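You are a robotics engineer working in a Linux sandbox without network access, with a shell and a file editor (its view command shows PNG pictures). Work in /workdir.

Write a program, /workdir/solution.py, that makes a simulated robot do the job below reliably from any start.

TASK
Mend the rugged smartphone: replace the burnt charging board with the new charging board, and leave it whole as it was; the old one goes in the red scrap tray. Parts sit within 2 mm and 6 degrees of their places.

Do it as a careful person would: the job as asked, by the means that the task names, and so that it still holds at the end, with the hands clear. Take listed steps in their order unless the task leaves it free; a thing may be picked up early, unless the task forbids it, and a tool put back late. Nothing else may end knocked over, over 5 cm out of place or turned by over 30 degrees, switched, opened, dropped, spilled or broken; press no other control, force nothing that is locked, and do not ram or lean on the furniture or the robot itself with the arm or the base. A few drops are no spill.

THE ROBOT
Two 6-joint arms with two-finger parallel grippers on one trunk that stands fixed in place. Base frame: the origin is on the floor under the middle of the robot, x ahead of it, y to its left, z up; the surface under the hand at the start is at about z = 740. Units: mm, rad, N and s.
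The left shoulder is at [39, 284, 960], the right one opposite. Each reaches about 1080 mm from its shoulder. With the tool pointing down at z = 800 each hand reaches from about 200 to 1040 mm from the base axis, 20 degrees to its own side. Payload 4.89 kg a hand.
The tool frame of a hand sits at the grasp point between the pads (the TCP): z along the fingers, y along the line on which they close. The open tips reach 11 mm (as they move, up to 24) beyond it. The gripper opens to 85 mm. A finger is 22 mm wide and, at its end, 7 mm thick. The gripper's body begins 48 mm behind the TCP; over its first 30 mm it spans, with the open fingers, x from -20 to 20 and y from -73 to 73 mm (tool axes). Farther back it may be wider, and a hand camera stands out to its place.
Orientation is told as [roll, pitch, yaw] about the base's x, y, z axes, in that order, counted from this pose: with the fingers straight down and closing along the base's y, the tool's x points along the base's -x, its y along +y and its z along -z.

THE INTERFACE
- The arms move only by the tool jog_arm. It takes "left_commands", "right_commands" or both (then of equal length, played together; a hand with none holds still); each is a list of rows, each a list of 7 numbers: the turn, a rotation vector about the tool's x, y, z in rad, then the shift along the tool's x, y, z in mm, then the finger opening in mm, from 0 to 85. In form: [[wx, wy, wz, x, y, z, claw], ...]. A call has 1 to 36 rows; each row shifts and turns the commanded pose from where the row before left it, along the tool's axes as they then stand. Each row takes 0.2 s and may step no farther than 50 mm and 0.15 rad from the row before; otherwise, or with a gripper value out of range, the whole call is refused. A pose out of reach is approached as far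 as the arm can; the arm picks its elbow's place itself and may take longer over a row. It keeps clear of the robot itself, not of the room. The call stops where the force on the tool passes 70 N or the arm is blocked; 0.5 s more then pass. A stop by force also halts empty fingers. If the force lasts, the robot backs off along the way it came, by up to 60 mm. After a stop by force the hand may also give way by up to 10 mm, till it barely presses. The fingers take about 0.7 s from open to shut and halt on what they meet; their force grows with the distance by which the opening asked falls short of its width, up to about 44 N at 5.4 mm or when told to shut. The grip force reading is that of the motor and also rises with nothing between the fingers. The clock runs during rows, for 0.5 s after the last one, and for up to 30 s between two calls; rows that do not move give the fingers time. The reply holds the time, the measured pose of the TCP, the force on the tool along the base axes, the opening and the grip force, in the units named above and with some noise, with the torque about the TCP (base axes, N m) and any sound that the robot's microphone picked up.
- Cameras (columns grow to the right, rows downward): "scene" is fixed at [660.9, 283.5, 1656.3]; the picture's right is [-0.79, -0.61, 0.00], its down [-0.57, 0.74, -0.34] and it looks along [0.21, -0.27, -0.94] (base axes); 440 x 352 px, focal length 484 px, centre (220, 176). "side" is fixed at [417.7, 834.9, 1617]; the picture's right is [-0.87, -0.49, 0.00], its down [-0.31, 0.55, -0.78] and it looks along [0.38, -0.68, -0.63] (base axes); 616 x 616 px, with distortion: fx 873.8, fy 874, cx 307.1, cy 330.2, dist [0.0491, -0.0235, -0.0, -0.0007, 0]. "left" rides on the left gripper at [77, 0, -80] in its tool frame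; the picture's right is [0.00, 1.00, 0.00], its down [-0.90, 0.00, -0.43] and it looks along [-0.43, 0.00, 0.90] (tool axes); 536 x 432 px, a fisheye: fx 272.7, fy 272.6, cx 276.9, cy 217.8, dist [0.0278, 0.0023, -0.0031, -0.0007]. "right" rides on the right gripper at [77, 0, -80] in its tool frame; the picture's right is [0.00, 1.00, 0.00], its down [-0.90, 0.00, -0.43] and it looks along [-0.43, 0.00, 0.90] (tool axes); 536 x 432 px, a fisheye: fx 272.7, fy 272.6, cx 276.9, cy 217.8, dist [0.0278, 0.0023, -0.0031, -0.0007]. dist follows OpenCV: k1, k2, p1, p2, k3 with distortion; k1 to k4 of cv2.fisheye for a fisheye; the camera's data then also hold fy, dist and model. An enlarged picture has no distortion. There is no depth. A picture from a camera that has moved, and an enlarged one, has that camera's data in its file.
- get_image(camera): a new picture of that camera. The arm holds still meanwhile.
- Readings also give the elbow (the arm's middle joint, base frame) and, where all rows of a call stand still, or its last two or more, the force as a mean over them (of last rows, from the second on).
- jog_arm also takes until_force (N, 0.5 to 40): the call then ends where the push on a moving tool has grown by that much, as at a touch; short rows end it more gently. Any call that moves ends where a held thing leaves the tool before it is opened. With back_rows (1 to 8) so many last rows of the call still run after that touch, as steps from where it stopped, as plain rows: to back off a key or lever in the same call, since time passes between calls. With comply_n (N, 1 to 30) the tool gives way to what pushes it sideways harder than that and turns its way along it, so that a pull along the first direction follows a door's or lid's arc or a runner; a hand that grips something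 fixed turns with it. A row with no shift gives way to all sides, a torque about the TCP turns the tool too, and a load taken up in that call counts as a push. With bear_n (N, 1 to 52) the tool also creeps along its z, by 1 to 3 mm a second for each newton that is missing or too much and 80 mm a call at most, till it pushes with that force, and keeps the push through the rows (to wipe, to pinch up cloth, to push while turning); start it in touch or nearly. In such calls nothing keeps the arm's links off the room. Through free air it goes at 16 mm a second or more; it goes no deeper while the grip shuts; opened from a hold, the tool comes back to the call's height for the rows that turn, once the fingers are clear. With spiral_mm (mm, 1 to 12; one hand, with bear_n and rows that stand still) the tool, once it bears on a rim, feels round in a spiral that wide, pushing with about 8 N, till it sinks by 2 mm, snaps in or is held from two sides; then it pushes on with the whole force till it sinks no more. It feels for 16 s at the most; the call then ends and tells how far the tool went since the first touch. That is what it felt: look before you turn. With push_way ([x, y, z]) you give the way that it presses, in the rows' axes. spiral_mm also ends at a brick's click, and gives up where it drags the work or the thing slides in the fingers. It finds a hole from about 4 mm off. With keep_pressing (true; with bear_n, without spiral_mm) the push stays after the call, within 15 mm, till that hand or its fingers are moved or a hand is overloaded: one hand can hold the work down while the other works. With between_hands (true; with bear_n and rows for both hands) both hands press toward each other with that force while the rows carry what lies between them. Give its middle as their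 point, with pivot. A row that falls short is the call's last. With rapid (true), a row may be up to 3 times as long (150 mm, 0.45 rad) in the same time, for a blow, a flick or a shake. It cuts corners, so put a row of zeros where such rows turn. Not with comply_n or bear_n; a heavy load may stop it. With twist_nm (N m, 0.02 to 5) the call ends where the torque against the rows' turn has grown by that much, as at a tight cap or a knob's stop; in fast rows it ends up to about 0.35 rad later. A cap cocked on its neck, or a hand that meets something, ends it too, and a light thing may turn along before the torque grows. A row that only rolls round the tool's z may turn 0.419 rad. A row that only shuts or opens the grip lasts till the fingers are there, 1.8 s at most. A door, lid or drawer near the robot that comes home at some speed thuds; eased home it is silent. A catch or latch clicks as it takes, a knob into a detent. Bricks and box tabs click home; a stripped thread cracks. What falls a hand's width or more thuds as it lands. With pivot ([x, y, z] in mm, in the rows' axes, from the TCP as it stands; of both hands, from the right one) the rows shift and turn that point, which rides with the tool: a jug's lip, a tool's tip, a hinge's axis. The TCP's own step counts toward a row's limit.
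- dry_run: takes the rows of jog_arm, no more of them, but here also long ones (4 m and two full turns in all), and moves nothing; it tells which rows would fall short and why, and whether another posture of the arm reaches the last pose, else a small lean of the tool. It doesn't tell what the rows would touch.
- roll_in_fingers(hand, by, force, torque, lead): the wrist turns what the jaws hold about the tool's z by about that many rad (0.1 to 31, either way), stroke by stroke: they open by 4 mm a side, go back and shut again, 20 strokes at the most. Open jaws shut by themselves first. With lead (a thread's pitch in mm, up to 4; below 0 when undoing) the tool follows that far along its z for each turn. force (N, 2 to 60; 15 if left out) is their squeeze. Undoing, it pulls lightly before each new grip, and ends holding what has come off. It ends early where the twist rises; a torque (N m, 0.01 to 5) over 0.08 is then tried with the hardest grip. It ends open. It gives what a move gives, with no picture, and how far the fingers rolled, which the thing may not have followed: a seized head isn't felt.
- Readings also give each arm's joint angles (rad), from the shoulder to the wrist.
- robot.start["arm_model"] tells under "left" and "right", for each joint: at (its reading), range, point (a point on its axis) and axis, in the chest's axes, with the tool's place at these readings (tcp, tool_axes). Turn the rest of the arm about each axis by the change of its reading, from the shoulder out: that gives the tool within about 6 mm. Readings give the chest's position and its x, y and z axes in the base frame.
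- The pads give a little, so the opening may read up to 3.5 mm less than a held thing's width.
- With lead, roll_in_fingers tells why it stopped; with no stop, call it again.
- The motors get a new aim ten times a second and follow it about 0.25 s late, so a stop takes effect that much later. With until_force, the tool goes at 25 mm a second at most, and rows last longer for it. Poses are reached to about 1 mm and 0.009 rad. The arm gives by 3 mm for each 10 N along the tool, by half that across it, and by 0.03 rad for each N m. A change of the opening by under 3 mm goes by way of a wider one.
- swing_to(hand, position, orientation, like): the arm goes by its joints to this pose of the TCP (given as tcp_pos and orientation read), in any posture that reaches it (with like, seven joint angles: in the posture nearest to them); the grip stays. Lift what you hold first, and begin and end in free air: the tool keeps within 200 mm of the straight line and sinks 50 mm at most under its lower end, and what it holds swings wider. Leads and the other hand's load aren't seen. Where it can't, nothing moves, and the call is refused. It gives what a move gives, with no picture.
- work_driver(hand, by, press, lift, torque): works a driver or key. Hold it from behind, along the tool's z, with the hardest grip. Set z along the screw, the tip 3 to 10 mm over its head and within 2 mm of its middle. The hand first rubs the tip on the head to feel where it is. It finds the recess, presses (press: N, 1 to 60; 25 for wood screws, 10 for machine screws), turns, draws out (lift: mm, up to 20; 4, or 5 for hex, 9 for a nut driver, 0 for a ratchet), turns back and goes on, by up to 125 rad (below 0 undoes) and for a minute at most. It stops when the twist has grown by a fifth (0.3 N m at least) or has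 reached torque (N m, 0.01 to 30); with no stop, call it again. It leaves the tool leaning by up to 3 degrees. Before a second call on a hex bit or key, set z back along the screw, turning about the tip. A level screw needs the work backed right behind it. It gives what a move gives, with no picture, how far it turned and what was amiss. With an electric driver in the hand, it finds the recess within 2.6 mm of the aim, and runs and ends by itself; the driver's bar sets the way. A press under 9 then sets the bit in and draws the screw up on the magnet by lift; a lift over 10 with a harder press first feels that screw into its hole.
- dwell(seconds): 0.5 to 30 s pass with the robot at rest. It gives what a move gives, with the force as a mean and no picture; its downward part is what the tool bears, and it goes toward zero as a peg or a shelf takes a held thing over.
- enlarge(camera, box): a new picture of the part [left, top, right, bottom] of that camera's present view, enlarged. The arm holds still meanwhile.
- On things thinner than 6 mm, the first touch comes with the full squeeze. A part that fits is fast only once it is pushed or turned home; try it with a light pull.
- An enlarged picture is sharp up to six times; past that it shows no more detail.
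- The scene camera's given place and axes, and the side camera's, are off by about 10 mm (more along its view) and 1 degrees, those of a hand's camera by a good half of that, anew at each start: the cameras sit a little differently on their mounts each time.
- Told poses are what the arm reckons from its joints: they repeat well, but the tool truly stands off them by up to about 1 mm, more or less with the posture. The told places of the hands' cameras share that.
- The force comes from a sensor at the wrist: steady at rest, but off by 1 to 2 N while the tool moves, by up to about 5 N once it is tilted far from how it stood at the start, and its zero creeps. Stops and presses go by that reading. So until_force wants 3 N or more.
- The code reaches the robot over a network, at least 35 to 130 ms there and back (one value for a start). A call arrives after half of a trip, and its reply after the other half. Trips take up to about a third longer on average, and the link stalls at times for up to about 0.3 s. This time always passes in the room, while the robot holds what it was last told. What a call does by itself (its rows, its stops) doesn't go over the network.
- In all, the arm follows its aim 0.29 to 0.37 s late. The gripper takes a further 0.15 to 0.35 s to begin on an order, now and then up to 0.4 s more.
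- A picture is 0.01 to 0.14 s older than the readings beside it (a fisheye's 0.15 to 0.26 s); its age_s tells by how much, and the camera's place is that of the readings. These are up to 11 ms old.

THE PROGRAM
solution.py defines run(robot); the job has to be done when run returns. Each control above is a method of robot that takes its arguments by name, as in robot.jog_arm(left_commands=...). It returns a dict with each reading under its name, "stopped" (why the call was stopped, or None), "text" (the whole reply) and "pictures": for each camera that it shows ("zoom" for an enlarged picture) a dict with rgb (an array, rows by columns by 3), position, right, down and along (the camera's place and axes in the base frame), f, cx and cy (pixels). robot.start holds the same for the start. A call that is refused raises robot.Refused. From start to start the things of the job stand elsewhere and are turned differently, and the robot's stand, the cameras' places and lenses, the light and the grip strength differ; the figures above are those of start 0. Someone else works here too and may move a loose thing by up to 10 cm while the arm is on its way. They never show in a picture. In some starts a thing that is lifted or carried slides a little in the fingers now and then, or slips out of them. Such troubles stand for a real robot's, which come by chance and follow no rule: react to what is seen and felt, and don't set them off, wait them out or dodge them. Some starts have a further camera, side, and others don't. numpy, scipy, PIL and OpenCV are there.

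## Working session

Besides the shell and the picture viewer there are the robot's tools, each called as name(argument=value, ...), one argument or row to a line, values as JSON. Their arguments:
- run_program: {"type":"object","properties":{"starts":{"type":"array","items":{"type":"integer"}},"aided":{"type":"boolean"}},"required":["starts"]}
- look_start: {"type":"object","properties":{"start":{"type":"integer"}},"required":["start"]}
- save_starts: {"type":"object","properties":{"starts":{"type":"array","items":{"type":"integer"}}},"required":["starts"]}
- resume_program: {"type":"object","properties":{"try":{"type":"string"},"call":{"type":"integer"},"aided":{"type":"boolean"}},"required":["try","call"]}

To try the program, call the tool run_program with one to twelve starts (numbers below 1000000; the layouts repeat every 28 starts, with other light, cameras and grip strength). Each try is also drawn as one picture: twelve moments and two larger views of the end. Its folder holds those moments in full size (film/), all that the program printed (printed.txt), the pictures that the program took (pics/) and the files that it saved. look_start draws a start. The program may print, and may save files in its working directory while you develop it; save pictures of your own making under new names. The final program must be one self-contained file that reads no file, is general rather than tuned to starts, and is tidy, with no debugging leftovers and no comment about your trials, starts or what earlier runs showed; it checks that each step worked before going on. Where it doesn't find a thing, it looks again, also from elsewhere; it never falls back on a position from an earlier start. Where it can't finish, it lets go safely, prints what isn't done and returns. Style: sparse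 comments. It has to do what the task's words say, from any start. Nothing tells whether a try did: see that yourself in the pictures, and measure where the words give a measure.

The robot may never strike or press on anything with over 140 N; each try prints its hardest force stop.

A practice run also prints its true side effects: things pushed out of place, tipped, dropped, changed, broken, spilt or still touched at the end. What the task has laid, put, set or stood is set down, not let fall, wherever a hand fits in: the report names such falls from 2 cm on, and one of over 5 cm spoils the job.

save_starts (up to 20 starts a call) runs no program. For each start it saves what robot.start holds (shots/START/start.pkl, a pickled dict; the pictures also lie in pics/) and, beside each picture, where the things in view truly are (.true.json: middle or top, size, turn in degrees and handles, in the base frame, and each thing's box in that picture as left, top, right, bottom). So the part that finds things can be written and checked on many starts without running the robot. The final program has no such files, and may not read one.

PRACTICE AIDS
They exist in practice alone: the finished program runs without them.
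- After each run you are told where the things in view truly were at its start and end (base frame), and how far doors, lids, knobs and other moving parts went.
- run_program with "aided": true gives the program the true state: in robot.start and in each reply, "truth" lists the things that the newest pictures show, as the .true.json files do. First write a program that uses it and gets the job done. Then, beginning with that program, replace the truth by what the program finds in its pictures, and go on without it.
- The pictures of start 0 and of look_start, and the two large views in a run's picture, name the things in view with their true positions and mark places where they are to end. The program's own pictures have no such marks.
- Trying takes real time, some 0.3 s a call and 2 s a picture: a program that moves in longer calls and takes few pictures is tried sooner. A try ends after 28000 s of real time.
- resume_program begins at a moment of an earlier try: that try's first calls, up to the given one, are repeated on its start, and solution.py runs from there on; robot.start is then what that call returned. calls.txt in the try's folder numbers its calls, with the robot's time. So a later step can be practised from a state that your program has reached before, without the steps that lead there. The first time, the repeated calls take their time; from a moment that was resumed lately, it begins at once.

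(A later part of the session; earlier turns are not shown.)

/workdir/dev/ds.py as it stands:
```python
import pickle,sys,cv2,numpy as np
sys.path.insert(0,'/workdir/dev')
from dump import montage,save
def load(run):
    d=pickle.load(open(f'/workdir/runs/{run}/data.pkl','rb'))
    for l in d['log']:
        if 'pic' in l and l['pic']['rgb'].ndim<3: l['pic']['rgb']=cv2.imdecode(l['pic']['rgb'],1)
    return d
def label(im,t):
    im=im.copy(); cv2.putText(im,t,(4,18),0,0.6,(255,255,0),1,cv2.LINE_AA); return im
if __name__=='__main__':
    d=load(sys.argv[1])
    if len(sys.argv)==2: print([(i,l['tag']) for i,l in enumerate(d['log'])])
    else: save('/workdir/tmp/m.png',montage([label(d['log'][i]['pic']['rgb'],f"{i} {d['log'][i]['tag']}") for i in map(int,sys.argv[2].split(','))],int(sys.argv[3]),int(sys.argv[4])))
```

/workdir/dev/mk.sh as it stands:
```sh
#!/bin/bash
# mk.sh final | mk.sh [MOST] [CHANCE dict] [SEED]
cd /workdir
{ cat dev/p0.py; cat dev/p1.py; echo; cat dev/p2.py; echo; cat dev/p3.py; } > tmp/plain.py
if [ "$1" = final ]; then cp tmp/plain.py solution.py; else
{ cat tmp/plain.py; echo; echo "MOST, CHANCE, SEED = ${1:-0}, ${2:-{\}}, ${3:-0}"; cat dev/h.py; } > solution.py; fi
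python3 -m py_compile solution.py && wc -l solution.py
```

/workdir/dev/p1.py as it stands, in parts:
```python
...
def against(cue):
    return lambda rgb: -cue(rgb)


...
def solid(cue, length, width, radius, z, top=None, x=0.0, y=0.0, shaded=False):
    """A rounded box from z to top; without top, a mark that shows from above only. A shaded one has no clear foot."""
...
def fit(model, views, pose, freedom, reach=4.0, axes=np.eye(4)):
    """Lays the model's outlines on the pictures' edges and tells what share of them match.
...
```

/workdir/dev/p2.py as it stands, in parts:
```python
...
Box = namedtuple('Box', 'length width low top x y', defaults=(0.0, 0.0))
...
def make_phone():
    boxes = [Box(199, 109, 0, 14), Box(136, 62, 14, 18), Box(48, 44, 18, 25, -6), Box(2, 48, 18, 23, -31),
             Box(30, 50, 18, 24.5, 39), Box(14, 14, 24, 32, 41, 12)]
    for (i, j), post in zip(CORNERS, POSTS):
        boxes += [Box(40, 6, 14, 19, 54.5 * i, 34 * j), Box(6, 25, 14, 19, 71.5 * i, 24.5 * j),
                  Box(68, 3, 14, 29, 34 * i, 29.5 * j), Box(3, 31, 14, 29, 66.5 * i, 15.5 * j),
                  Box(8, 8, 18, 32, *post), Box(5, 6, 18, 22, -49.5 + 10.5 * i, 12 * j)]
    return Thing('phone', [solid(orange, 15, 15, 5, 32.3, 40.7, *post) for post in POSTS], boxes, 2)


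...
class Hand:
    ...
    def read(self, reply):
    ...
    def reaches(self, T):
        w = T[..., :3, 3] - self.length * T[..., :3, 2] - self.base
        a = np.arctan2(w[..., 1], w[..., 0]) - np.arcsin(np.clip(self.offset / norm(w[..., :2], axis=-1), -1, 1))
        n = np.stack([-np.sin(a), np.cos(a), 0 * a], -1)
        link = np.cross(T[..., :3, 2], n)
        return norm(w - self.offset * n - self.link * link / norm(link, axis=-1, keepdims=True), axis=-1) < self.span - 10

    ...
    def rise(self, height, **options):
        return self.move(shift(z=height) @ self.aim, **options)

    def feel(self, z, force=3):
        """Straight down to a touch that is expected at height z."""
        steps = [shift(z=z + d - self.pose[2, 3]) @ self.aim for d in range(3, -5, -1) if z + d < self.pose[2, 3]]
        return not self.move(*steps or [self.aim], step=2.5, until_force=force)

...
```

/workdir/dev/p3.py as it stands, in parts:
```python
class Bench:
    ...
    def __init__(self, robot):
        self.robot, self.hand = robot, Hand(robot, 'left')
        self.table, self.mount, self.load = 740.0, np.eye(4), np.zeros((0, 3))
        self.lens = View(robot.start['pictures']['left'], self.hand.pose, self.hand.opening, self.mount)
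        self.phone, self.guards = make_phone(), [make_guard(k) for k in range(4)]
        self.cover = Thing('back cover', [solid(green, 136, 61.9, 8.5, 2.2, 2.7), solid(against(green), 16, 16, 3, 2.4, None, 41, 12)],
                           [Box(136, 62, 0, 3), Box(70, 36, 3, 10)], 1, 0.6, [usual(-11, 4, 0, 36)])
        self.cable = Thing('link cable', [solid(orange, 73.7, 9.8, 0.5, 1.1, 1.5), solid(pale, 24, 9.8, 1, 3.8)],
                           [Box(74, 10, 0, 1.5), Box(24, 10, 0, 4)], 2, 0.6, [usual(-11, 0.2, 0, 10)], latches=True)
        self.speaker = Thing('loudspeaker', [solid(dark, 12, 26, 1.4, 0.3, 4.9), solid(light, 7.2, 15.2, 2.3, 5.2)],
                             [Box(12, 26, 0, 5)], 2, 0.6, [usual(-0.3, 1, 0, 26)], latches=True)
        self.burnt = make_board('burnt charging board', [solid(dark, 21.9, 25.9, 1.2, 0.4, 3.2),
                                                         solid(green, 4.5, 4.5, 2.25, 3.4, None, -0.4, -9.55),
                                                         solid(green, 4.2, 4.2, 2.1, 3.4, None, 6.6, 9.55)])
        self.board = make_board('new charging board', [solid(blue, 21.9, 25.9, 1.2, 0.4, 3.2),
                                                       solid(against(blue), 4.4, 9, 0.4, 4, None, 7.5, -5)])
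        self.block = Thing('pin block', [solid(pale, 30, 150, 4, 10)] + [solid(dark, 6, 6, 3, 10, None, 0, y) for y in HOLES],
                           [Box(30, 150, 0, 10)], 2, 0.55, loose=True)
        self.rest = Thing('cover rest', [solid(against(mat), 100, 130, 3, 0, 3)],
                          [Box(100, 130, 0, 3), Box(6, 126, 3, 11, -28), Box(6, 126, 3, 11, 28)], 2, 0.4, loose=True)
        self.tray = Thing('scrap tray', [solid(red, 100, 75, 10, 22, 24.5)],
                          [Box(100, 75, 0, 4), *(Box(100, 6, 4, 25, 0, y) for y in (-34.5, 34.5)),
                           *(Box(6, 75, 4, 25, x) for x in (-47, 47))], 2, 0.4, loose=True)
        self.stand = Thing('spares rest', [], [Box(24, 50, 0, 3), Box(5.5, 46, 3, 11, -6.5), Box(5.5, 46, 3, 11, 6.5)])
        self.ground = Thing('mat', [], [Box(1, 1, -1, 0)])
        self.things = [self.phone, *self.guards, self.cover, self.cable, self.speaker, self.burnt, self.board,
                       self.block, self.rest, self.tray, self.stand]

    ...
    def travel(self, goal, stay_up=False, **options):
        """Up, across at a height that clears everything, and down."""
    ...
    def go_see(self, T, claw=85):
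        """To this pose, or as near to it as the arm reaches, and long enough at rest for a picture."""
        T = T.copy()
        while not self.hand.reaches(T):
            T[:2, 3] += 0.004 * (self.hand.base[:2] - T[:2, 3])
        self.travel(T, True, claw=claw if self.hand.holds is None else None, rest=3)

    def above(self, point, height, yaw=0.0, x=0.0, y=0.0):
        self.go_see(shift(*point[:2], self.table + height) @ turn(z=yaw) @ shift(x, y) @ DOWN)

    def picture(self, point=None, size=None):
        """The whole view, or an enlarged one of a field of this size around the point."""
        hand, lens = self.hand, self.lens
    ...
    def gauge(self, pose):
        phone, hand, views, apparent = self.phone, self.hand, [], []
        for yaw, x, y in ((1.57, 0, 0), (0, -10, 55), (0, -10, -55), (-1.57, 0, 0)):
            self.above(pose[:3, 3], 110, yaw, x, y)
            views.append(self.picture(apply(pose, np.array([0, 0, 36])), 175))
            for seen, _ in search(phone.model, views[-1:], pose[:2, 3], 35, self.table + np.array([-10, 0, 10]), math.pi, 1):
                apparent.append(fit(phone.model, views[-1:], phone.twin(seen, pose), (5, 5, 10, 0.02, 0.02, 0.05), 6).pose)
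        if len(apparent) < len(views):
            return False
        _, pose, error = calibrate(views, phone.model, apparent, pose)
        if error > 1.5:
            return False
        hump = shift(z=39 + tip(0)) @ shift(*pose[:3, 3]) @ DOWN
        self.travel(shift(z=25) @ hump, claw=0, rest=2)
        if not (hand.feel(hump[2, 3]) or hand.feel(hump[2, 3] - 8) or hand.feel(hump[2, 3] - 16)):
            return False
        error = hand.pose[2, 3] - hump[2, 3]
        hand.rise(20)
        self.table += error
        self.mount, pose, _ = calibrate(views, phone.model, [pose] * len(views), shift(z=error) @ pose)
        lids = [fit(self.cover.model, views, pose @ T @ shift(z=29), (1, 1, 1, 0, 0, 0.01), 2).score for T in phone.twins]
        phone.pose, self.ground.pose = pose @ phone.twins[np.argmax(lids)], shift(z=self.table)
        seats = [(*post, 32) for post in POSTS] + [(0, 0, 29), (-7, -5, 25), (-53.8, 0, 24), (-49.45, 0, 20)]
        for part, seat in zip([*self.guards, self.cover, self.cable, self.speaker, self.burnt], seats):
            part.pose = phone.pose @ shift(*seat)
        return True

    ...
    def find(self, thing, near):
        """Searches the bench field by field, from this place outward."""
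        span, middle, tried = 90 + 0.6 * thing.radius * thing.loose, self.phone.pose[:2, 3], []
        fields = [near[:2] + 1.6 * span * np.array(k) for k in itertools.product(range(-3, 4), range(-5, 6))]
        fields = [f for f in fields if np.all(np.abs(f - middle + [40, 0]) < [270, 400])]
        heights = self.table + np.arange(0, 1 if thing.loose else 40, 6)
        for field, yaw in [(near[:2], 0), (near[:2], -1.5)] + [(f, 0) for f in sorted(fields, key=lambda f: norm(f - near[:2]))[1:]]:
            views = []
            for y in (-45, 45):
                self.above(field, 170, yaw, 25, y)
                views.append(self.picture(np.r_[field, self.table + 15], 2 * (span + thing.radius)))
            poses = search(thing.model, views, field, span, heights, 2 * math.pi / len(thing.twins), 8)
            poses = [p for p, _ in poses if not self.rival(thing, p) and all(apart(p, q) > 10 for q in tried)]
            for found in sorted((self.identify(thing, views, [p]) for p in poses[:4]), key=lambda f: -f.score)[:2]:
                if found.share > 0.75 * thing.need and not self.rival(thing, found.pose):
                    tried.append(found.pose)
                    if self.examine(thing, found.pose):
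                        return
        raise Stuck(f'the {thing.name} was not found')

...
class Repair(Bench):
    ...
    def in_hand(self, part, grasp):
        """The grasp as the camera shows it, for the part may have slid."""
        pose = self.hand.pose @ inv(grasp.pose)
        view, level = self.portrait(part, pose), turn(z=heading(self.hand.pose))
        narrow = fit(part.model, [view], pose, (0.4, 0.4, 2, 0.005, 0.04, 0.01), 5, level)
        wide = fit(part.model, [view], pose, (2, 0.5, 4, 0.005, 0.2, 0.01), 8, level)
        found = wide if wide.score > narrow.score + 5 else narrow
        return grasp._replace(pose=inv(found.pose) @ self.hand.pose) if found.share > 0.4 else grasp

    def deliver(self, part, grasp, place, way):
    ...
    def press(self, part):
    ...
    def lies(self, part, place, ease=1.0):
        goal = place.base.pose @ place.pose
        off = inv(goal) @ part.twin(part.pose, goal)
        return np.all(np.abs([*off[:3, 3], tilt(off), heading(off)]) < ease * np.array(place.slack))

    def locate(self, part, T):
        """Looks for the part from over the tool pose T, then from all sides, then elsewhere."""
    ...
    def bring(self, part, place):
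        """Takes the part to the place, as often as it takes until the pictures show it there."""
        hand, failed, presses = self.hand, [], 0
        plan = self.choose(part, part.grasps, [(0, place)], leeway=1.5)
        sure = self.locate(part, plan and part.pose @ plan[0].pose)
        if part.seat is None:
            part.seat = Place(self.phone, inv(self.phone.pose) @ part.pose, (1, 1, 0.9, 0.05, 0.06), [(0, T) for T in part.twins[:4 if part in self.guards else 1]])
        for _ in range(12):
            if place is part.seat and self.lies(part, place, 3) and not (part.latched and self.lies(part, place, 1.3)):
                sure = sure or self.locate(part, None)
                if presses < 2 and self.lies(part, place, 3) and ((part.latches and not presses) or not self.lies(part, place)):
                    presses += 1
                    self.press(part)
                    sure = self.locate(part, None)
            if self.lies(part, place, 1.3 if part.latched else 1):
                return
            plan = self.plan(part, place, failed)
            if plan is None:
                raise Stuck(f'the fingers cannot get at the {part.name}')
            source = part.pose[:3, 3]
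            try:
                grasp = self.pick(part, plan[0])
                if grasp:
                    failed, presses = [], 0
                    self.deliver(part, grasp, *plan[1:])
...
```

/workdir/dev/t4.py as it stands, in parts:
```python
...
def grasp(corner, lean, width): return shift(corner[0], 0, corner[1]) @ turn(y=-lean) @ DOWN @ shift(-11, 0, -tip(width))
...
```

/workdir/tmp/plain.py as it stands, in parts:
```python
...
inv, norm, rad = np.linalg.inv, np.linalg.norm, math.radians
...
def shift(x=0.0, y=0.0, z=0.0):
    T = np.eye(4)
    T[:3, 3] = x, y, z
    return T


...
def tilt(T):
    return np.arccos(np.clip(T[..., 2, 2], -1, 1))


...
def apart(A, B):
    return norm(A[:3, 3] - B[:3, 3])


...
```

View /workdir/tmp/m.png

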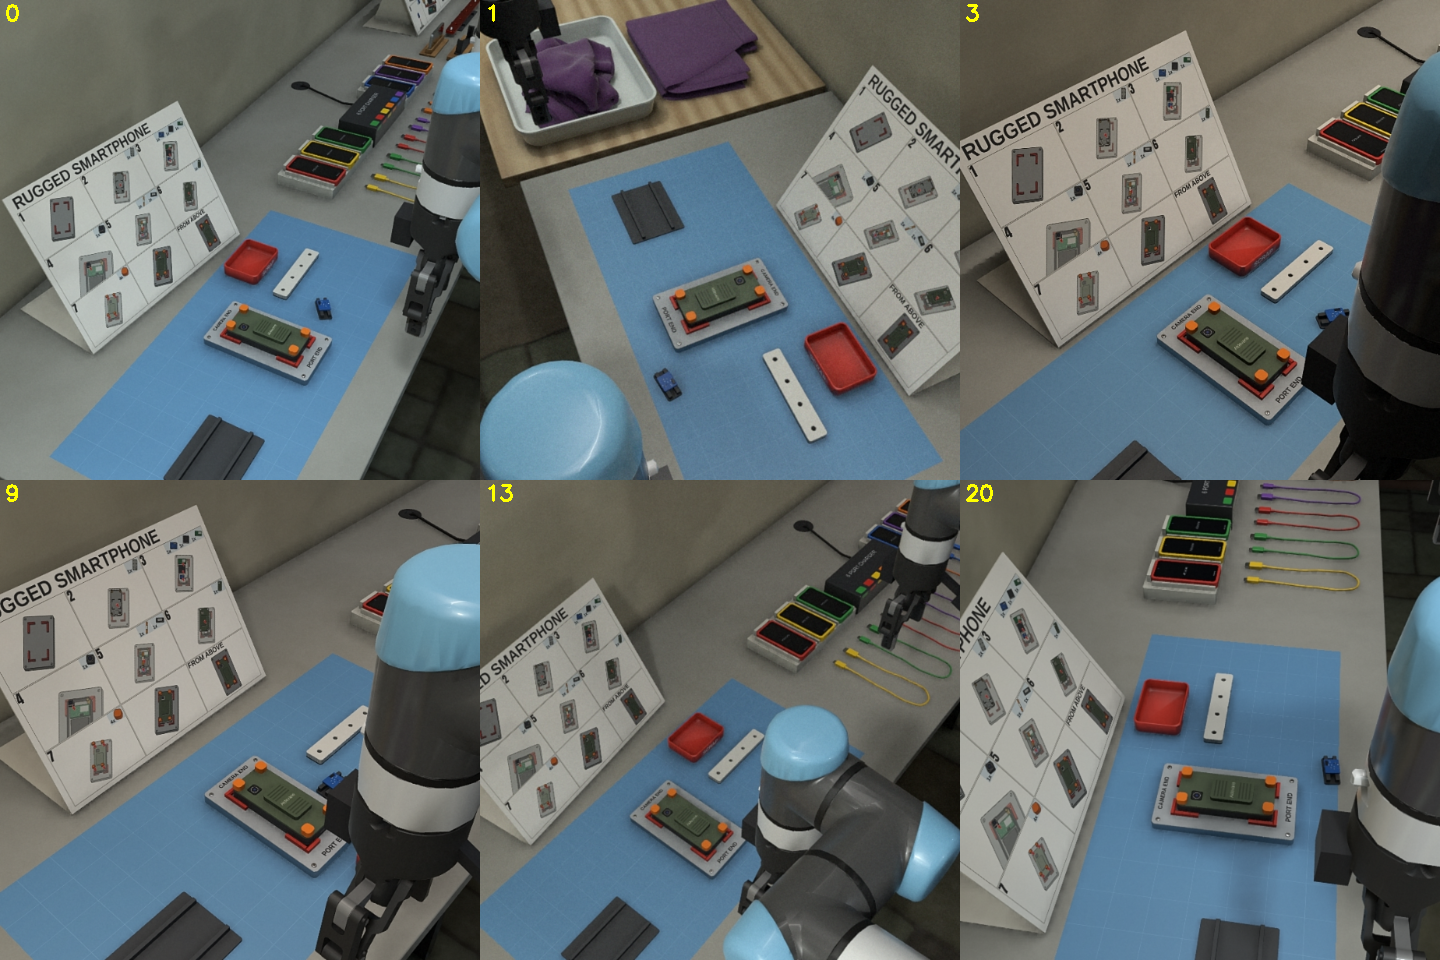

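```bash
cd /workdir
python3 - <<'EOF'
s=open('dev/p3.py').read()
def rep(a,b):
    global s
    assert s.count(a)==1,(s.count(a),a)
    s=s.replace(a,b)
rep("[solid(dark, 12, 26, 1.4, 0.3, 4.9), solid(light","[solid(dark, 12, 26, 1.4, 0.3, 4.9, shaded=True), solid(light")
rep("""[solid(dark, 21.9, 25.9, 1.2, 0.4, 3.2),
                                                         solid(green, 4.5, 4.5, 2.25, 3.4, None, -0.4, -9.55),
                                                         solid(green, 4.2, 4.2, 2.1, 3.4, None, 6.6, 9.55)])""","""[solid(dark, 22, 26, 1.2, 0.4, 2.5, shaded=True),
                                                         solid(green, 4.5, 4.5, 2.25, 2.7, None, -0.4, -9.55),
                                                         solid(green, 4.2, 4.2, 2.1, 2.7, None, 6.6, 9.55)])""")
rep("""[solid(blue, 21.9, 25.9, 1.2, 0.4, 3.2),
                                                       solid(against(blue), 4.4, 9, 0.4, 4, None, 7.5, -5)])""","""[solid(blue, 22, 26, 1.2, 0.4, 2.5, shaded=True),
                                                       solid(against(blue), 4.1, 9, 0.4, 2.8, 4, 7.5, -5)])""")
rep("(-53.8, 0, 24), (-49.45, 0, 20)]","(-53.7, 0, 24), (-49, 0, 20)]")
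rep('''        T = T.copy()
        while not self.hand.reaches(T):
            T[:2, 3] += 0.004 * (self.hand.base[:2] - T[:2, 3])
        self.travel(T, True, claw=claw if self.hand.holds is None else None, rest=3)
''','''        T = T.copy()
        if self.phone.pose is not None:
            T[0, 3] = min(T[0, 3], self.phone.pose[0, 3] + 135)  # the sign stands behind the mat
        while not self.hand.reaches(T):
            T[:2, 3] += 0.004 * (self.hand.base[:2] - T[:2, 3])
        try:
            self.travel(T, True, claw=claw, rest=3)
        except Upset:
            self.hand.rise(0, rest=3)
''')
rep('''        self.travel(shift(z=25) @ hump, claw=0, rest=2)
        if not (hand.feel(hump[2, 3]) or hand.feel(hump[2, 3] - 8) or hand.feel(hump[2, 3] - 16)):
            return False
        error = hand.pose[2, 3] - hump[2, 3]
        hand.rise(20)
        self.table += error
''','''        self.travel(shift(z=25) @ hump, claw=0, rest=2)
        touches = [math.inf]
        for depth in (0, 0, 8, 8, 16, 16):
            if hand.feel(hump[2, 3] - depth):
                touches.append(hand.pose[2, 3])
                hand.rise(6)
                if abs(touches[-1] - touches[-2]) < 1:
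                    break
        else:
            return False
        error = np.mean(touches[-2:]) - hump[2, 3]
        self.table += error
''')
rep('''        narrow = fit(part.model, [view], pose, (0.4, 0.4, 2, 0.005, 0.04, 0.01), 5, level)
        wide = fit(part.model, [view], pose, (2, 0.5, 4, 0.005, 0.2, 0.01), 8, level)
        found = wide if wide.score > narrow.score + 5 else narrow
        return grasp._replace(pose=inv(found.pose) @ self.hand.pose) if found.share > 0.4 else grasp
''','''        sunk = fit(part.model, [view], pose, (0.1, 0.4, 2.5, 0.005, 0.04, 0.01), 5, level)
        turned = fit(part.model, [view], pose, (2, 0.5, 4, 0.005, 0.2, 0.01), 8, level)
        found = turned if turned.score > sunk.score + 0.25 * abs(sunk.score) + 6 else sunk
        if found.share < 0.4:
            return grasp
        if apart(found.pose, pose) < 1.2 and tilt(inv(pose) @ found.pose) < 0.04:
            return grasp._replace(pose=grasp.pose @ shift(y=self.hand.pose[:, 1] @ (pose - found.pose)[:, 3]))
        return grasp._replace(pose=inv(found.pose) @ self.hand.pose)
''')
rep("[(0, T) for T in part.twins[:4 if part in self.guards else 1]])","[(0.6 * bool(k), T) for k, T in enumerate(part.twins)])")
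rep('''        for _ in range(12):
            if place is part.seat and self.lies(part, place, 3) and not (part.latched and self.lies(part, place, 1.3)):
                sure = sure or self.locate(part, None)
                if presses < 2 and self.lies(part, place, 3) and ((part.latches and not presses) or not self.lies(part, place)):
                    presses += 1
                    self.press(part)
                    sure = self.locate(part, None)
            if self.lies(part, place, 1.3 if part.latched else 1):
                return
''','''        if part is self.board and abs(part.pose[2, 3] - self.table - 11) < 2:
            self.stand.pose = part.pose @ shift(z=-11)
        for attempt in range(12):
            ease = 1.7 if part.latched else min(1.7, 0.85 + 0.15 * attempt)
            if place is part.seat and self.lies(part, place, 3) and not (part.latched and self.lies(part, place, ease)):
                sure = sure or self.locate(part, None)
                if presses < 2 and self.lies(part, place, 3) and ((part.latches and not presses) or not self.lies(part, place, ease)):
                    presses += 1
                    self.press(part)
                    sure = self.locate(part, None)
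            if self.lies(part, place, ease if place is part.seat else 1):
                return
''')
rep("fields = [f for f in fields if np.all(np.abs(f - middle + [40, 0]) < [270, 400])]","fields = [f for f in fields if np.all(np.abs(f - middle + [40, 0]) < [240, 400])]")
open('dev/p3.py','w').write(s)
s=open('dev/p2.py').read()
rep("Box(5, 6, 18, 22, -49.5 + 10.5 * i, 12 * j)","Box(5, 6, 18, 22, -49 + 10.5 * i, 12 * j)")
open('dev/p2.py','w').write(s)
EOF
dev/mk.sh
```

```text
1145 solution.py
```

run_program(
  starts=[1,3,4,5,6,9,11,13,14,17,20,22],
  aided=true,
)

```text
start 1: the program ran to its end; ended at 405 s after 225 calls; force stops 0; side effects: none; picture: runs/024_start1/film.png
truly, at the start (base frame, mm): charging board middle [706.0, 1.0, 753.0], turned -82.0 degrees; back cover middle [837.0, 100.0, 774.0], turned -90.0 degrees; rugged phone frame middle [837.0, 100.0, 763.0], turned -90.0 degrees; camera module middle [878.0, 112.0, 768.0], turned -90.0 degrees; corner guard middle [897.0, 123.0, 774.0], turned -90.0 degrees; corner guard middle [897.0, 77.0, 774.0], turned -90.0 degrees; corner guard middle [777.0, 123.0, 774.0], turned -90.0 degrees; corner guard middle [777.0, 77.0, 774.0], turned -90.0 degrees; red scrap tray top [962.0, -70.0, 744.0], turned -90.0 degrees; yellow lead middle [731.0, -467.0, 742.0]; cover rest middle [797.0, 345.0, 745.0], turned -90.0 degrees; spares rest middle [706.0, 1.0, 745.0], turned -82.0 degrees; pin block middle [872.0, -90.0, 745.0], turned -90.0 degrees; yellow small plug middle [849.0, -444.0, 744.0], turned -90.0 degrees; yellow wide plug middle [849.0, -492.0, 744.0], turned -90.0 degrees
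truly, at the end (base frame, mm): charging board middle [706.0, 1.0, 753.0], turned -82.0 degrees; back cover middle [837.0, 100.0, 774.0], turned -90.0 degrees; rugged phone frame middle [837.0, 100.0, 763.0], turned -90.0 degrees; camera module middle [878.0, 112.0, 768.0], turned -90.0 degrees; corner guard middle [871.0, -70.0, 751.0], turned -91.0 degrees; corner guard middle [871.0, -30.0, 751.0], turned -91.0 degrees; corner guard middle [777.0, 123.0, 774.0], turned -90.0 degrees; corner guard middle [870.0, -110.0, 751.0], turned -90.0 degrees; red scrap tray top [962.0, -70.0, 744.0], turned -90.0 degrees; cover rest middle [797.0, 345.0, 745.0], turned -90.0 degrees; purple shorts middle [767.0, 759.0, 774.0], its own corners (two of the hem, then the upper outer ends) [[683.0, 700.0, 745.0], [767.0, 678.0, 745.0], [861.0, 751.0, 763.0], [826.0, 712.0, 745.0]], the middle of its top edge [877.0, 782.0, 746.0], 19% lying open; wash basket middle [772.0, 760.0, 765.0], turned -90.0 degrees
Not done: take out the corner guard 3, and all that follows (the corner guard 3 was not found).
calls 225 t 405.3 cpu 69 drops 0

start 3: the program ran to its end; ended at 607 s after 367 calls; force stops 0; side effects: none; picture: runs/024_start3/film.png
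truly, at the start (base frame, mm): charging board middle [775.0, -98.0, 753.0], turned -127.0 degrees; back cover middle [837.0, 50.0, 774.0], turned -90.0 degrees; rugged phone frame middle [837.0, 50.0, 763.0], turned -90.0 degrees; camera module middle [878.0, 62.0, 768.0], turned -90.0 degrees; corner guard middle [897.0, 73.0, 774.0], turned -90.0 degrees; corner guard middle [897.0, 27.0, 774.0], turned -90.0 degrees; corner guard middle [777.0, 73.0, 774.0], turned -90.0 degrees; corner guard middle [777.0, 27.0, 774.0], turned -90.0 degrees; red scrap tray top [962.0, -120.0, 744.0], turned -90.0 degrees; spares rest middle [775.0, -98.0, 745.0], turned -127.0 degrees; pin block middle [872.0, -140.0, 745.0], turned -90.0 degrees; cover rest middle [797.0, 295.0, 745.0], turned -90.0 degrees; scrap tray middle [962.0, -120.0, 752.0], turned -90.0 degrees; yellow lead middle [731.0, -517.0, 742.0]
truly, at the end (base frame, mm): phone battery middle [831.0, 50.0, 761.0], turned -90.0 degrees; charging board middle [788.0, 50.0, 762.0], turned -90.0 degrees; back cover middle [837.0, 50.0, 774.0], turned -90.0 degrees; rugged phone frame middle [837.0, 50.0, 763.0], turned -90.0 degrees; main board middle [876.0, 50.0, 761.0], turned -90.0 degrees; camera module middle [878.0, 62.0, 768.0], turned -90.0 degrees; loudspeaker middle [784.0, 50.0, 766.0], turned -90.0 degrees; link cable middle [830.0, 45.0, 767.0], turned -90.0 degrees; corner guard middle [897.0, 73.0, 774.0], turned -90.0 degrees; corner guard middle [897.0, 27.0, 774.0], turned -90.0 degrees; corner guard middle [777.0, 73.0, 774.0], turned -90.0 degrees; corner guard middle [777.0, 27.0, 774.0], turned -90.0 degrees; burnt charging board middle [963.0, -121.0, 746.0], turned -109.0 degrees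; red scrap tray top [962.0, -120.0, 744.0], turned -90.0 degrees; scrap tray middle [962.0, -120.0, 752.0], turned -90.0 degrees; leaflet middle [1122.0, -7.0, 873.0], turned -90.0 degrees
Done: the new charging board is in, the phone is closed and the burnt board is in the scrap tray.
calls 367 t 607.0 cpu 25 drops 0

start 4: the program ran to its end; ended at 392 s after 236 calls; force stops 0; side effects: none; picture: runs/024_start4/film.png
truly, at the start (base frame, mm): charging board middle [604.0, -20.0, 753.0], turned -95.0 degrees; back cover middle [787.0, 50.0, 774.0], turned -90.0 degrees; rugged phone frame middle [787.0, 50.0, 763.0], turned -90.0 degrees; camera module middle [828.0, 62.0, 768.0], turned -90.0 degrees; corner guard middle [847.0, 73.0, 774.0], turned -90.0 degrees; corner guard middle [847.0, 27.0, 774.0], turned -90.0 degrees; corner guard middle [727.0, 73.0, 774.0], turned -90.0 degrees; corner guard middle [727.0, 27.0, 774.0], turned -90.0 degrees; red scrap tray top [723.0, -183.0, 744.0], turned 23.0 degrees; scrap tray middle [723.0, -183.0, 752.0], turned 23.0 degrees; pin block middle [822.0, -140.0, 745.0], turned -90.0 degrees; cover rest middle [747.0, 295.0, 745.0], turned -90.0 degrees; yellow small plug middle [799.0, -494.0, 744.0], turned -90.0 degrees; yellow lead middle [681.0, -517.0, 742.0]; loan phone middle [926.0, -455.0, 773.0], turned -90.0 degrees; spares rest middle [604.0, -20.0, 745.0], turned -95.0 degrees
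truly, at the end (base frame, mm): phone battery middle [781.0, 50.0, 761.0], turned -90.0 degrees; charging board middle [738.0, 50.0, 762.0], turned -91.0 degrees; back cover middle [747.0, 295.0, 756.0], turned -90.0 degrees; rugged phone frame middle [787.0, 50.0, 763.0], turned -90.0 degrees; main board middle [826.0, 50.0, 761.0], turned -90.0 degrees; camera module middle [828.0, 62.0, 768.0], turned -90.0 degrees; loudspeaker middle [734.0, 50.0, 768.0], turned -91.0 degrees; link cable middle [839.0, 177.0, 742.0], turned -90.0 degrees; corner guard middle [822.0, -120.0, 751.0], turned -90.0 degrees; corner guard middle [822.0, -80.0, 751.0], turned -90.0 degrees; corner guard middle [822.0, -200.0, 751.0], turned -100.0 degrees; corner guard middle [822.0, -160.0, 751.0], turned -90.0 degrees; burnt charging board middle [720.0, -183.0, 746.0], turned -106.0 degrees; red scrap tray top [723.0, -183.0, 744.0], turned 23.0 degrees; spares rest middle [604.0, -20.0, 745.0], turned -95.0 degrees; pin block middle [822.0, -140.0, 745.0], turned -90.0 degrees
Not done: put in the loudspeaker, and all that follows (the fingers cannot get at the loudspeaker).
calls 236 t 391.8 cpu 22 drops 0

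start 5: the program ran to its end; ended at 390 s after 226 calls; force stops 0; side effects: none; picture: runs/024_start5/film.png
truly, at the start (base frame, mm): charging board middle [709.0, 16.0, 753.0], turned -55.0 degrees; back cover middle [837.0, 100.0, 774.0], turned -90.0 degrees; rugged phone frame middle [837.0, 100.0, 763.0], turned -90.0 degrees; camera module middle [878.0, 112.0, 768.0], turned -90.0 degrees; corner guard middle [897.0, 123.0, 774.0], turned -90.0 degrees; corner guard middle [897.0, 77.0, 774.0], turned -90.0 degrees; corner guard middle [777.0, 123.0, 774.0], turned -90.0 degrees; corner guard middle [777.0, 77.0, 774.0], turned -90.0 degrees; red scrap tray top [962.0, -70.0, 744.0], turned -90.0 degrees; spares rest middle [709.0, 16.0, 745.0], turned -55.0 degrees; cover rest middle [797.0, 345.0, 745.0], turned -90.0 degrees; pin block middle [872.0, -90.0, 745.0], turned -90.0 degrees
truly, at the end (base frame, mm): phone battery middle [831.0, 100.0, 761.0], turned -90.0 degrees; charging board middle [709.0, 16.0, 753.0], turned -55.0 degrees; back cover middle [797.0, 345.0, 756.0], turned -90.0 degrees; rugged phone frame middle [837.0, 100.0, 763.0], turned -90.0 degrees; main board middle [876.0, 100.0, 761.0], turned -90.0 degrees; camera module middle [878.0, 112.0, 768.0], turned -90.0 degrees; loudspeaker middle [839.0, 200.0, 743.0], turned -90.0 degrees; link cable middle [791.0, -31.0, 742.0], turned -90.0 degrees; corner guard middle [872.0, -70.0, 751.0], turned -90.0 degrees; corner guard middle [872.0, -30.0, 751.0], turned -90.0 degrees; corner guard middle [872.0, -151.0, 751.0], turned -95.0 degrees; corner guard middle [872.0, -110.0, 751.0], turned -90.0 degrees; burnt charging board middle [949.0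, -56.0, 746.0], turned -91.0 degrees; red scrap tray top [962.0, -70.0, 744.0], turned -90.0 degrees; scrap tray middle [962.0, -70.0, 752.0], turned -90.0 degrees; pin block middle [872.0, -90.0, 745.0], turned -90.0 degrees
Not done: take out the burnt charging board, and all that follows (the fingers cannot get at the burnt charging board).
calls 226 t 389.6 cpu 43 drops 0

start 6: the program ran to its end; ended at 570 s after 355 calls; force stops 0; side effects: none; picture: runs/024_start6/film.png
truly, at the start (base frame, mm): charging board middle [780.0, -72.0, 753.0], turned -126.0 degrees; back cover middle [837.0, 50.0, 774.0], turned -90.0 degrees; rugged phone frame middle [837.0, 50.0, 763.0], turned -90.0 degrees; camera module middle [878.0, 62.0, 768.0], turned -90.0 degrees; corner guard middle [897.0, 73.0, 774.0], turned -90.0 degrees; corner guard middle [897.0, 27.0, 774.0], turned -90.0 degrees; corner guard middle [777.0, 73.0, 774.0], turned -90.0 degrees; corner guard middle [777.0, 27.0, 774.0], turned -90.0 degrees; red scrap tray top [670.0, -71.0, 744.0], turned 55.0 degrees; scrap tray middle [670.0, -71.0, 752.0], turned 55.0 degrees; cover rest middle [797.0, 295.0, 745.0], turned -90.0 degrees; spares rest middle [780.0, -72.0, 745.0], turned -126.0 degrees; pin block middle [872.0, -140.0, 745.0], turned -90.0 degrees; yellow lead middle [731.0, -517.0, 742.0]; yellow small plug middle [849.0, -494.0, 744.0], turned -90.0 degrees; yellow wide plug middle [849.0, -542.0, 744.0], turned -90.0 degrees
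truly, at the end (base frame, mm): phone battery middle [831.0, 50.0, 761.0], turned -90.0 degrees; charging board middle [788.0, 50.0, 762.0], turned -91.0 degrees; back cover middle [837.0, 50.0, 774.0], turned -90.0 degrees; rugged phone frame middle [837.0, 50.0, 763.0], turned -90.0 degrees; main board middle [876.0, 50.0, 761.0], turned -90.0 degrees; camera module middle [878.0, 62.0, 768.0], turned -90.0 degrees; loudspeaker middle [784.0, 50.0, 766.0], turned -91.0 degrees; link cable middle [830.0, 45.0, 767.0], turned -90.0 degrees; corner guard middle [897.0, 73.0, 774.0], turned -90.0 degrees; corner guard middle [897.0, 27.0, 774.0], turned -90.0 degrees; corner guard middle [777.0, 73.0, 774.0], turned -90.0 degrees; corner guard middle [777.0, 27.0, 774.0], turned -90.0 degrees; burnt charging board middle [669.0, -71.0, 746.0], turned -84.0 degrees; red scrap tray top [670.0, -71.0, 744.0], turned 55.0 degrees; spares rest middle [780.0, -72.0, 745.0], turned -126.0 degrees; leaflet middle [1096.0, 125.0, 873.0], turned -78.0 degrees
Done: the new charging board is in, the phone is closed and the burnt board is in the scrap tray.
calls 355 t 569.5 cpu 22 drops 0

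start 9: the program ran to its end; ended at 654 s after 409 calls; force stops 0; side effects: none; picture: runs/024_start9/film.png
truly, at the start (base frame, mm): charging board middle [867.0, 109.0, 753.0], turned -94.0 degrees; back cover middle [887.0, 200.0, 774.0], turned -90.0 degrees; rugged phone frame middle [887.0, 200.0, 763.0], turned -90.0 degrees; camera module middle [928.0, 212.0, 768.0], turned -90.0 degrees; corner guard middle [947.0, 223.0, 774.0], turned -90.0 degrees; corner guard middle [947.0, 177.0, 774.0], turned -90.0 degrees; corner guard middle [827.0, 223.0, 774.0], turned -90.0 degrees; corner guard middle [827.0, 177.0, 774.0], turned -90.0 degrees; red scrap tray top [723.0, 159.0, 744.0], turned -96.0 degrees; cover rest middle [847.0, 445.0, 745.0], turned -90.0 degrees; scrap tray middle [723.0, 159.0, 752.0], turned -96.0 degrees; pin block middle [922.0, 10.0, 745.0], turned -90.0 degrees; spares rest middle [867.0, 109.0, 745.0], turned -94.0 degrees; yellow lead middle [781.0, -367.0, 742.0]; yellow small plug middle [899.0, -344.0, 744.0], turned -90.0 degrees
truly, at the end (base frame, mm): phone battery middle [881.0, 200.0, 761.0], turned -90.0 degrees; charging board middle [838.0, 200.0, 762.0], turned -91.0 degrees; back cover middle [887.0, 200.0, 774.0], turned -90.0 degrees; rugged phone frame middle [887.0, 200.0, 763.0], turned -90.0 degrees; main board middle [926.0, 200.0, 761.0], turned -90.0 degrees; camera module middle [928.0, 212.0, 768.0], turned -90.0 degrees; loudspeaker middle [834.0, 200.0, 766.0], turned -90.0 degrees; link cable middle [880.0, 195.0, 767.0], turned -90.0 degrees; corner guard middle [947.0, 223.0, 774.0], turned -91.0 degrees; corner guard middle [947.0, 177.0, 774.0], turned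 -91.0 degrees; corner guard middle [827.0, 223.0, 774.0], turned -90.0 degrees; corner guard middle [827.0, 177.0, 774.0], turned -90.0 degrees; burnt charging board middle [723.0, 159.0, 746.0], turned -85.0 degrees; red scrap tray top [723.0, 159.0, 744.0], turned -96.0 degrees; spares rest middle [867.0, 109.0, 745.0], turned -94.0 degrees; pin block middle [922.0, 9.0, 745.0], turned -90.0 degrees
Done: the new charging board is in, the phone is closed and the burnt board is in the scrap tray.
calls 409 t 654.2 cpu 26 drops 0

start 11: the program ran to its end; ended at 593 s after 392 calls; force stops 0; side effects: none; picture: runs/024_start11/film.png
truly, at the start (base frame, mm): charging board middle [746.0, -70.0, 753.0], turned -52.0 degrees; back cover middle [787.0, 100.0, 774.0], turned -90.0 degrees; rugged phone frame middle [787.0, 100.0, 763.0], turned -90.0 degrees; camera module middle [828.0, 112.0, 768.0], turned -90.0 degrees; corner guard middle [847.0, 123.0, 774.0], turned -90.0 degrees; corner guard middle [847.0, 77.0, 774.0], turned -90.0 degrees; corner guard middle [727.0, 123.0, 774.0], turned -90.0 degrees; corner guard middle [727.0, 77.0, 774.0], turned -90.0 degrees; red scrap tray top [912.0, -70.0, 744.0], turned -90.0 degrees; cover rest middle [747.0, 345.0, 745.0], turned -90.0 degrees; spares rest middle [746.0, -70.0, 745.0], turned -52.0 degrees; pin block middle [822.0, -90.0, 745.0], turned -90.0 degrees
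truly, at the end (base frame, mm): phone battery middle [781.0, 100.0, 761.0], turned -90.0 degrees; charging board middle [738.0, 100.0, 762.0], turned -90.0 degrees; back cover middle [787.0, 100.0, 774.0], turned -90.0 degrees; rugged phone frame middle [787.0, 100.0, 763.0], turned -90.0 degrees; main board middle [826.0, 100.0, 761.0], turned -90.0 degrees; camera module middle [828.0, 112.0, 768.0], turned -90.0 degrees; loudspeaker middle [734.0, 100.0, 766.0], turned -90.0 degrees; link cable middle [780.0, 95.0, 767.0], turned -90.0 degrees; corner guard middle [847.0, 123.0, 774.0], turned -90.0 degrees; corner guard middle [847.0, 77.0, 774.0], turned -90.0 degrees; corner guard middle [727.0, 123.0, 774.0], turned -90.0 degrees; corner guard middle [727.0, 77.0, 774.0], turned -91.0 degrees; burnt charging board middle [913.0, -70.0, 746.0], turned -90.0 degrees; red scrap tray top [912.0, -70.0, 744.0], turned -90.0 degrees; scrap tray middle [912.0, -70.0, 752.0], turned -90.0 degrees; pin block middle [822.0, -90.0, 745.0], turned -90.0 degrees
Done: the new charging board is in, the phone is closed and the burnt board is in the scrap tray.
calls 392 t 593.5 cpu 22 drops 0

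start 13: the program ran to its end; ended at 636 s after 384 calls; force stops 0; side effects: none; picture: runs/024_start13/film.png
truly, at the start (base frame, mm): charging board middle [694.0, -9.0, 753.0], turned -53.0 degrees; back cover middle [837.0, 100.0, 774.0], turned -90.0 degrees; rugged phone frame middle [837.0, 100.0, 763.0], turned -90.0 degrees; camera module middle [878.0, 112.0, 768.0], turned -90.0 degrees; corner guard middle [897.0, 123.0, 774.0], turned -90.0 degrees; corner guard middle [897.0, 77.0, 774.0], turned -90.0 degrees; corner guard middle [777.0, 123.0, 774.0], turned -90.0 degrees; corner guard middle [777.0, 77.0, 774.0], turned -90.0 degrees; red scrap tray top [962.0, -70.0, 744.0], turned -90.0 degrees; yellow lead middle [731.0, -467.0, 742.0]; cover rest middle [797.0, 345.0, 745.0], turned -90.0 degrees; yellow small plug middle [849.0, -444.0, 744.0], turned -90.0 degrees; spares rest middle [694.0, -9.0, 745.0], turned -53.0 degrees; pin block middle [872.0, -90.0, 745.0], turned -90.0 degrees; yellow wide plug middle [849.0, -492.0, 744.0], turned -90.0 degrees; loan phone middle [976.0, -405.0, 773.0], turned -90.0 degrees
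truly, at the end (base frame, mm): phone battery middle [831.0, 100.0, 761.0], turned -90.0 degrees; charging board middle [788.0, 100.0, 762.0], turned -91.0 degrees; back cover middle [837.0, 100.0, 774.0], turned -90.0 degrees; rugged phone frame middle [837.0, 100.0, 763.0], turned -90.0 degrees; main board middle [876.0, 100.0, 761.0], turned -90.0 degrees; camera module middle [878.0, 112.0, 768.0], turned -90.0 degrees; loudspeaker middle [784.0, 100.0, 766.0], turned -91.0 degrees; link cable middle [830.0, 95.0, 767.0], turned -90.0 degrees; corner guard middle [897.0, 123.0, 774.0], turned -90.0 degrees; corner guard middle [897.0, 77.0, 774.0], turned -90.0 degrees; corner guard middle [777.0, 123.0, 774.0], turned -90.0 degrees; corner guard middle [777.0, 77.0, 774.0], turned -89.0 degrees; burnt charging board middle [961.0, -58.0, 746.0], turned -100.0 degrees; red scrap tray top [962.0, -70.0, 744.0], turned -90.0 degrees; scrap tray middle [962.0, -70.0, 752.0], turned -90.0 degrees; pin block middle [872.0, -91.0, 745.0], turned -90.0 degrees
Done: the new charging board is in, the phone is closed and the burnt board is in the scrap tray.
calls 384 t 635.9 cpu 25 drops 0

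start 14: the program ran to its end; ended at 619 s after 311 calls; force stops 0; side effects: none; picture: runs/024_start14/film.png
truly, at the start (base frame, mm): charging board middle [799.0, -73.0, 753.0], turned -66.0 degrees; back cover middle [837.0, 100.0, 774.0], turned -90.0 degrees; rugged phone frame middle [837.0, 100.0, 763.0], turned -90.0 degrees; camera module middle [878.0, 112.0, 768.0], turned -90.0 degrees; corner guard middle [897.0, 123.0, 774.0], turned -90.0 degrees; corner guard middle [897.0, 77.0, 774.0], turned -90.0 degrees; corner guard middle [777.0, 123.0, 774.0], turned -90.0 degrees; corner guard middle [777.0, 77.0, 774.0], turned -90.0 degrees; red scrap tray top [962.0, -70.0, 744.0], turned -90.0 degrees; cover rest middle [797.0, 345.0, 745.0], turned -90.0 degrees; yellow lead middle [731.0, -467.0, 742.0]; spares rest middle [799.0, -73.0, 745.0], turned -66.0 degrees; yellow small plug middle [849.0, -444.0, 744.0], turned -90.0 degrees; pin block middle [872.0, -90.0, 745.0], turned -90.0 degrees; yellow wide plug middle [849.0, -492.0, 744.0], turned -90.0 degrees; loan phone middle [976.0, -405.0, 773.0], turned -90.0 degrees
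truly, at the end (base frame, mm): phone battery middle [831.0, 100.0, 761.0], turned -90.0 degrees; charging board middle [799.0, -73.0, 753.0], turned -66.0 degrees; back cover middle [798.0, 345.0, 756.0], turned -90.0 degrees; rugged phone frame middle [837.0, 100.0, 763.0], turned -90.0 degrees; main board middle [876.0, 100.0, 761.0], turned -90.0 degrees; camera module middle [878.0, 112.0, 768.0], turned -90.0 degrees; loudspeaker middle [817.0, 2.0, 743.0], turned -90.0 degrees; link cable middle [877.0, 220.0, 742.0], turned -90.0 degrees; corner guard middle [872.0, -70.0, 751.0], turned -90.0 degrees; corner guard middle [872.0, -30.0, 751.0], turned -90.0 degrees; corner guard middle [872.0, -150.0, 751.0], turned -100.0 degrees; corner guard middle [872.0, -110.0, 751.0], turned -90.0 degrees; burnt charging board middle [963.0, -71.0, 746.0], turned -99.0 degrees; red scrap tray top [962.0, -70.0, 744.0], turned -90.0 degrees; scrap tray middle [962.0, -70.0, 752.0], turned -90.0 degrees; pin block middle [872.0, -90.0, 745.0], turned -90.0 degrees
Not done: take out the burnt charging board, and all that follows (the fingers cannot get at the burnt charging board).
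calls 311 t 618.9 cpu 94 drops 0

start 17: the program ran to its end; ended at 562 s after 363 calls; force stops 0; side effects: none; picture: runs/024_start17/film.png
truly, at the start (base frame, mm): charging board middle [715.0, -2.0, 753.0], turned -112.0 degrees; back cover middle [787.0, 150.0, 774.0], turned -90.0 degrees; rugged phone frame middle [787.0, 150.0, 763.0], turned -90.0 degrees; camera module middle [828.0, 162.0, 768.0], turned -90.0 degrees; corner guard middle [847.0, 173.0, 774.0], turned -90.0 degrees; corner guard middle [847.0, 127.0, 774.0], turned -90.0 degrees; corner guard middle [727.0, 173.0, 774.0], turned -90.0 degrees; corner guard middle [727.0, 127.0, 774.0], turned -90.0 degrees; red scrap tray top [912.0, -20.0, 744.0], turned -90.0 degrees; spares rest middle [715.0, -2.0, 745.0], turned -112.0 degrees; pin block middle [822.0, -40.0, 745.0], turned -90.0 degrees; cover rest middle [747.0, 395.0, 745.0], turned -90.0 degrees; yellow lead middle [681.0, -417.0, 742.0]; scrap tray middle [912.0, -20.0, 752.0], turned -90.0 degrees; yellow small plug middle [799.0, -394.0, 744.0], turned -90.0 degrees; loan phone middle [926.0, -355.0, 773.0], turned -90.0 degrees
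truly, at the end (base frame, mm): phone battery middle [781.0, 150.0, 761.0], turned -90.0 degrees; charging board middle [738.0, 150.0, 762.0], turned -90.0 degrees; back cover middle [787.0, 150.0, 774.0], turned -90.0 degrees; rugged phone frame middle [787.0, 150.0, 763.0], turned -90.0 degrees; main board middle [826.0, 150.0, 761.0], turned -90.0 degrees; camera module middle [828.0, 162.0, 768.0], turned -90.0 degrees; loudspeaker middle [734.0, 150.0, 766.0], turned -90.0 degrees; link cable middle [780.0, 145.0, 767.0], turned -90.0 degrees; corner guard middle [847.0, 173.0, 774.0], turned -91.0 degrees; corner guard middle [847.0, 127.0, 774.0], turned -90.0 degrees; corner guard middle [727.0, 173.0, 774.0], turned -90.0 degrees; corner guard middle [727.0, 127.0, 774.0], turned -90.0 degrees; burnt charging board middle [911.0, -20.0, 746.0], turned -90.0 degrees; red scrap tray top [912.0, -20.0, 744.0], turned -90.0 degrees; scrap tray middle [912.0, -20.0, 752.0], turned -90.0 degrees; pin block middle [822.0, -40.0, 745.0], turned -90.0 degrees
Done: the new charging board is in, the phone is closed and the burnt board is in the scrap tray.
calls 363 t 561.9 cpu 23 drops 0

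start 20: the program ran to its end; ended at 614 s after 388 calls; force stops 0; side effects: none; picture: runs/024_start20/film.png
truly, at the start (base frame, mm): charging board middle [639.0, 66.0, 753.0], turned -83.0 degrees; back cover middle [787.0, 150.0, 774.0], turned -90.0 degrees; rugged phone frame middle [787.0, 150.0, 763.0], turned -90.0 degrees; camera module middle [828.0, 162.0, 768.0], turned -90.0 degrees; corner guard middle [847.0, 173.0, 774.0], turned -90.0 degrees; corner guard middle [847.0, 127.0, 774.0], turned -90.0 degrees; corner guard middle [727.0, 173.0, 774.0], turned -90.0 degrees; corner guard middle [727.0, 127.0, 774.0], turned -90.0 degrees; red scrap tray top [912.0, -20.0, 744.0], turned -90.0 degrees; cover rest middle [747.0, 395.0, 745.0], turned -90.0 degrees; spares rest middle [639.0, 66.0, 745.0], turned -83.0 degrees; pin block middle [822.0, -40.0, 745.0], turned -90.0 degrees; purple shorts middle [717.0, 809.0, 774.0], its own corners (two of the hem, then the upper outer ends) [[633.0, 750.0, 745.0], [717.0, 728.0, 745.0], [811.0, 801.0, 763.0], [776.0, 762.0, 745.0]], the middle of its top edge [827.0, 832.0, 746.0], 19% lying open
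truly, at the end (base frame, mm): phone battery middle [781.0, 150.0, 761.0], turned -90.0 degrees; charging board middle [738.0, 150.0, 762.0], turned -90.0 degrees; back cover middle [787.0, 149.0, 774.0], turned -90.0 degrees; rugged phone frame middle [787.0, 150.0, 763.0], turned -90.0 degrees; main board middle [826.0, 150.0, 761.0], turned -90.0 degrees; camera module middle [828.0, 162.0, 768.0], turned -90.0 degrees; loudspeaker middle [734.0, 150.0, 766.0], turned -90.0 degrees; link cable middle [780.0, 145.0, 767.0], turned -90.0 degrees; corner guard middle [847.0, 173.0, 774.0], turned -91.0 degrees; corner guard middle [847.0, 127.0, 774.0], turned -90.0 degrees; corner guard middle [727.0, 173.0, 774.0], turned -90.0 degrees; corner guard middle [727.0, 127.0, 774.0], turned -90.0 degrees; burnt charging board middle [912.0, -20.0, 746.0], turned -89.0 degrees; red scrap tray top [912.0, -20.0, 744.0], turned -90.0 degrees; scrap tray middle [912.0, -20.0, 752.0], turned -90.0 degrees; pin block middle [822.0, -40.0, 745.0], turned -90.0 degrees
Done: the new charging board is in, the phone is closed and the burnt board is in the scrap tray.
calls 388 t 613.8 cpu 25 drops 0

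start 22: the program ran to its end; ended at 368 s after 214 calls; force stops 0; side effects: none; picture: runs/024_start22/film.png
truly, at the start (base frame, mm): charging board middle [807.0, 16.0, 753.0], turned -92.0 degrees; back cover middle [837.0, 100.0, 774.0], turned -90.0 degrees; rugged phone frame middle [837.0, 100.0, 763.0], turned -90.0 degrees; camera module middle [878.0, 112.0, 768.0], turned -90.0 degrees; corner guard middle [897.0, 123.0, 774.0], turned -90.0 degrees; corner guard middle [897.0, 77.0, 774.0], turned -90.0 degrees; corner guard middle [777.0, 123.0, 774.0], turned -90.0 degrees; corner guard middle [777.0, 77.0, 774.0], turned -90.0 degrees; red scrap tray top [962.0, -70.0, 744.0], turned -90.0 degrees; cover rest middle [797.0, 345.0, 745.0], turned -90.0 degrees; spares rest middle [807.0, 16.0, 745.0], turned -92.0 degrees
truly, at the end (base frame, mm): phone battery middle [831.0, 100.0, 761.0], turned -90.0 degrees; charging board middle [807.0, 16.0, 753.0], turned -92.0 degrees; back cover middle [797.0, 345.0, 756.0], turned -90.0 degrees; rugged phone frame middle [837.0, 100.0, 763.0], turned -90.0 degrees; main board middle [876.0, 100.0, 761.0], turned -90.0 degrees; camera module middle [878.0, 112.0, 768.0], turned -90.0 degrees; loudspeaker middle [808.0, 200.0, 743.0], turned -90.0 degrees; link cable middle [884.0, 224.0, 742.0], turned -90.0 degrees; corner guard middle [872.0, -70.0, 751.0], turned -90.0 degrees; corner guard middle [872.0, -30.0, 751.0], turned -91.0 degrees; corner guard middle [872.0, -150.0, 751.0], turned -100.0 degrees; corner guard middle [872.0, -110.0, 751.0], turned -90.0 degrees; burnt charging board middle [963.0, -70.0, 746.0], turned -100.0 degrees; red scrap tray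 top [962.0, -70.0, 744.0], turned -90.0 degrees; spares rest middle [807.0, 16.0, 745.0], turned -92.0 degrees; scrap tray middle [962.0, -70.0, 752.0], turned -90.0 degrees
Not done: take out the burnt charging board, and all that follows (the fingers cannot get at the burnt charging board).
calls 214 t 368.1 cpu 33 drops 0
```

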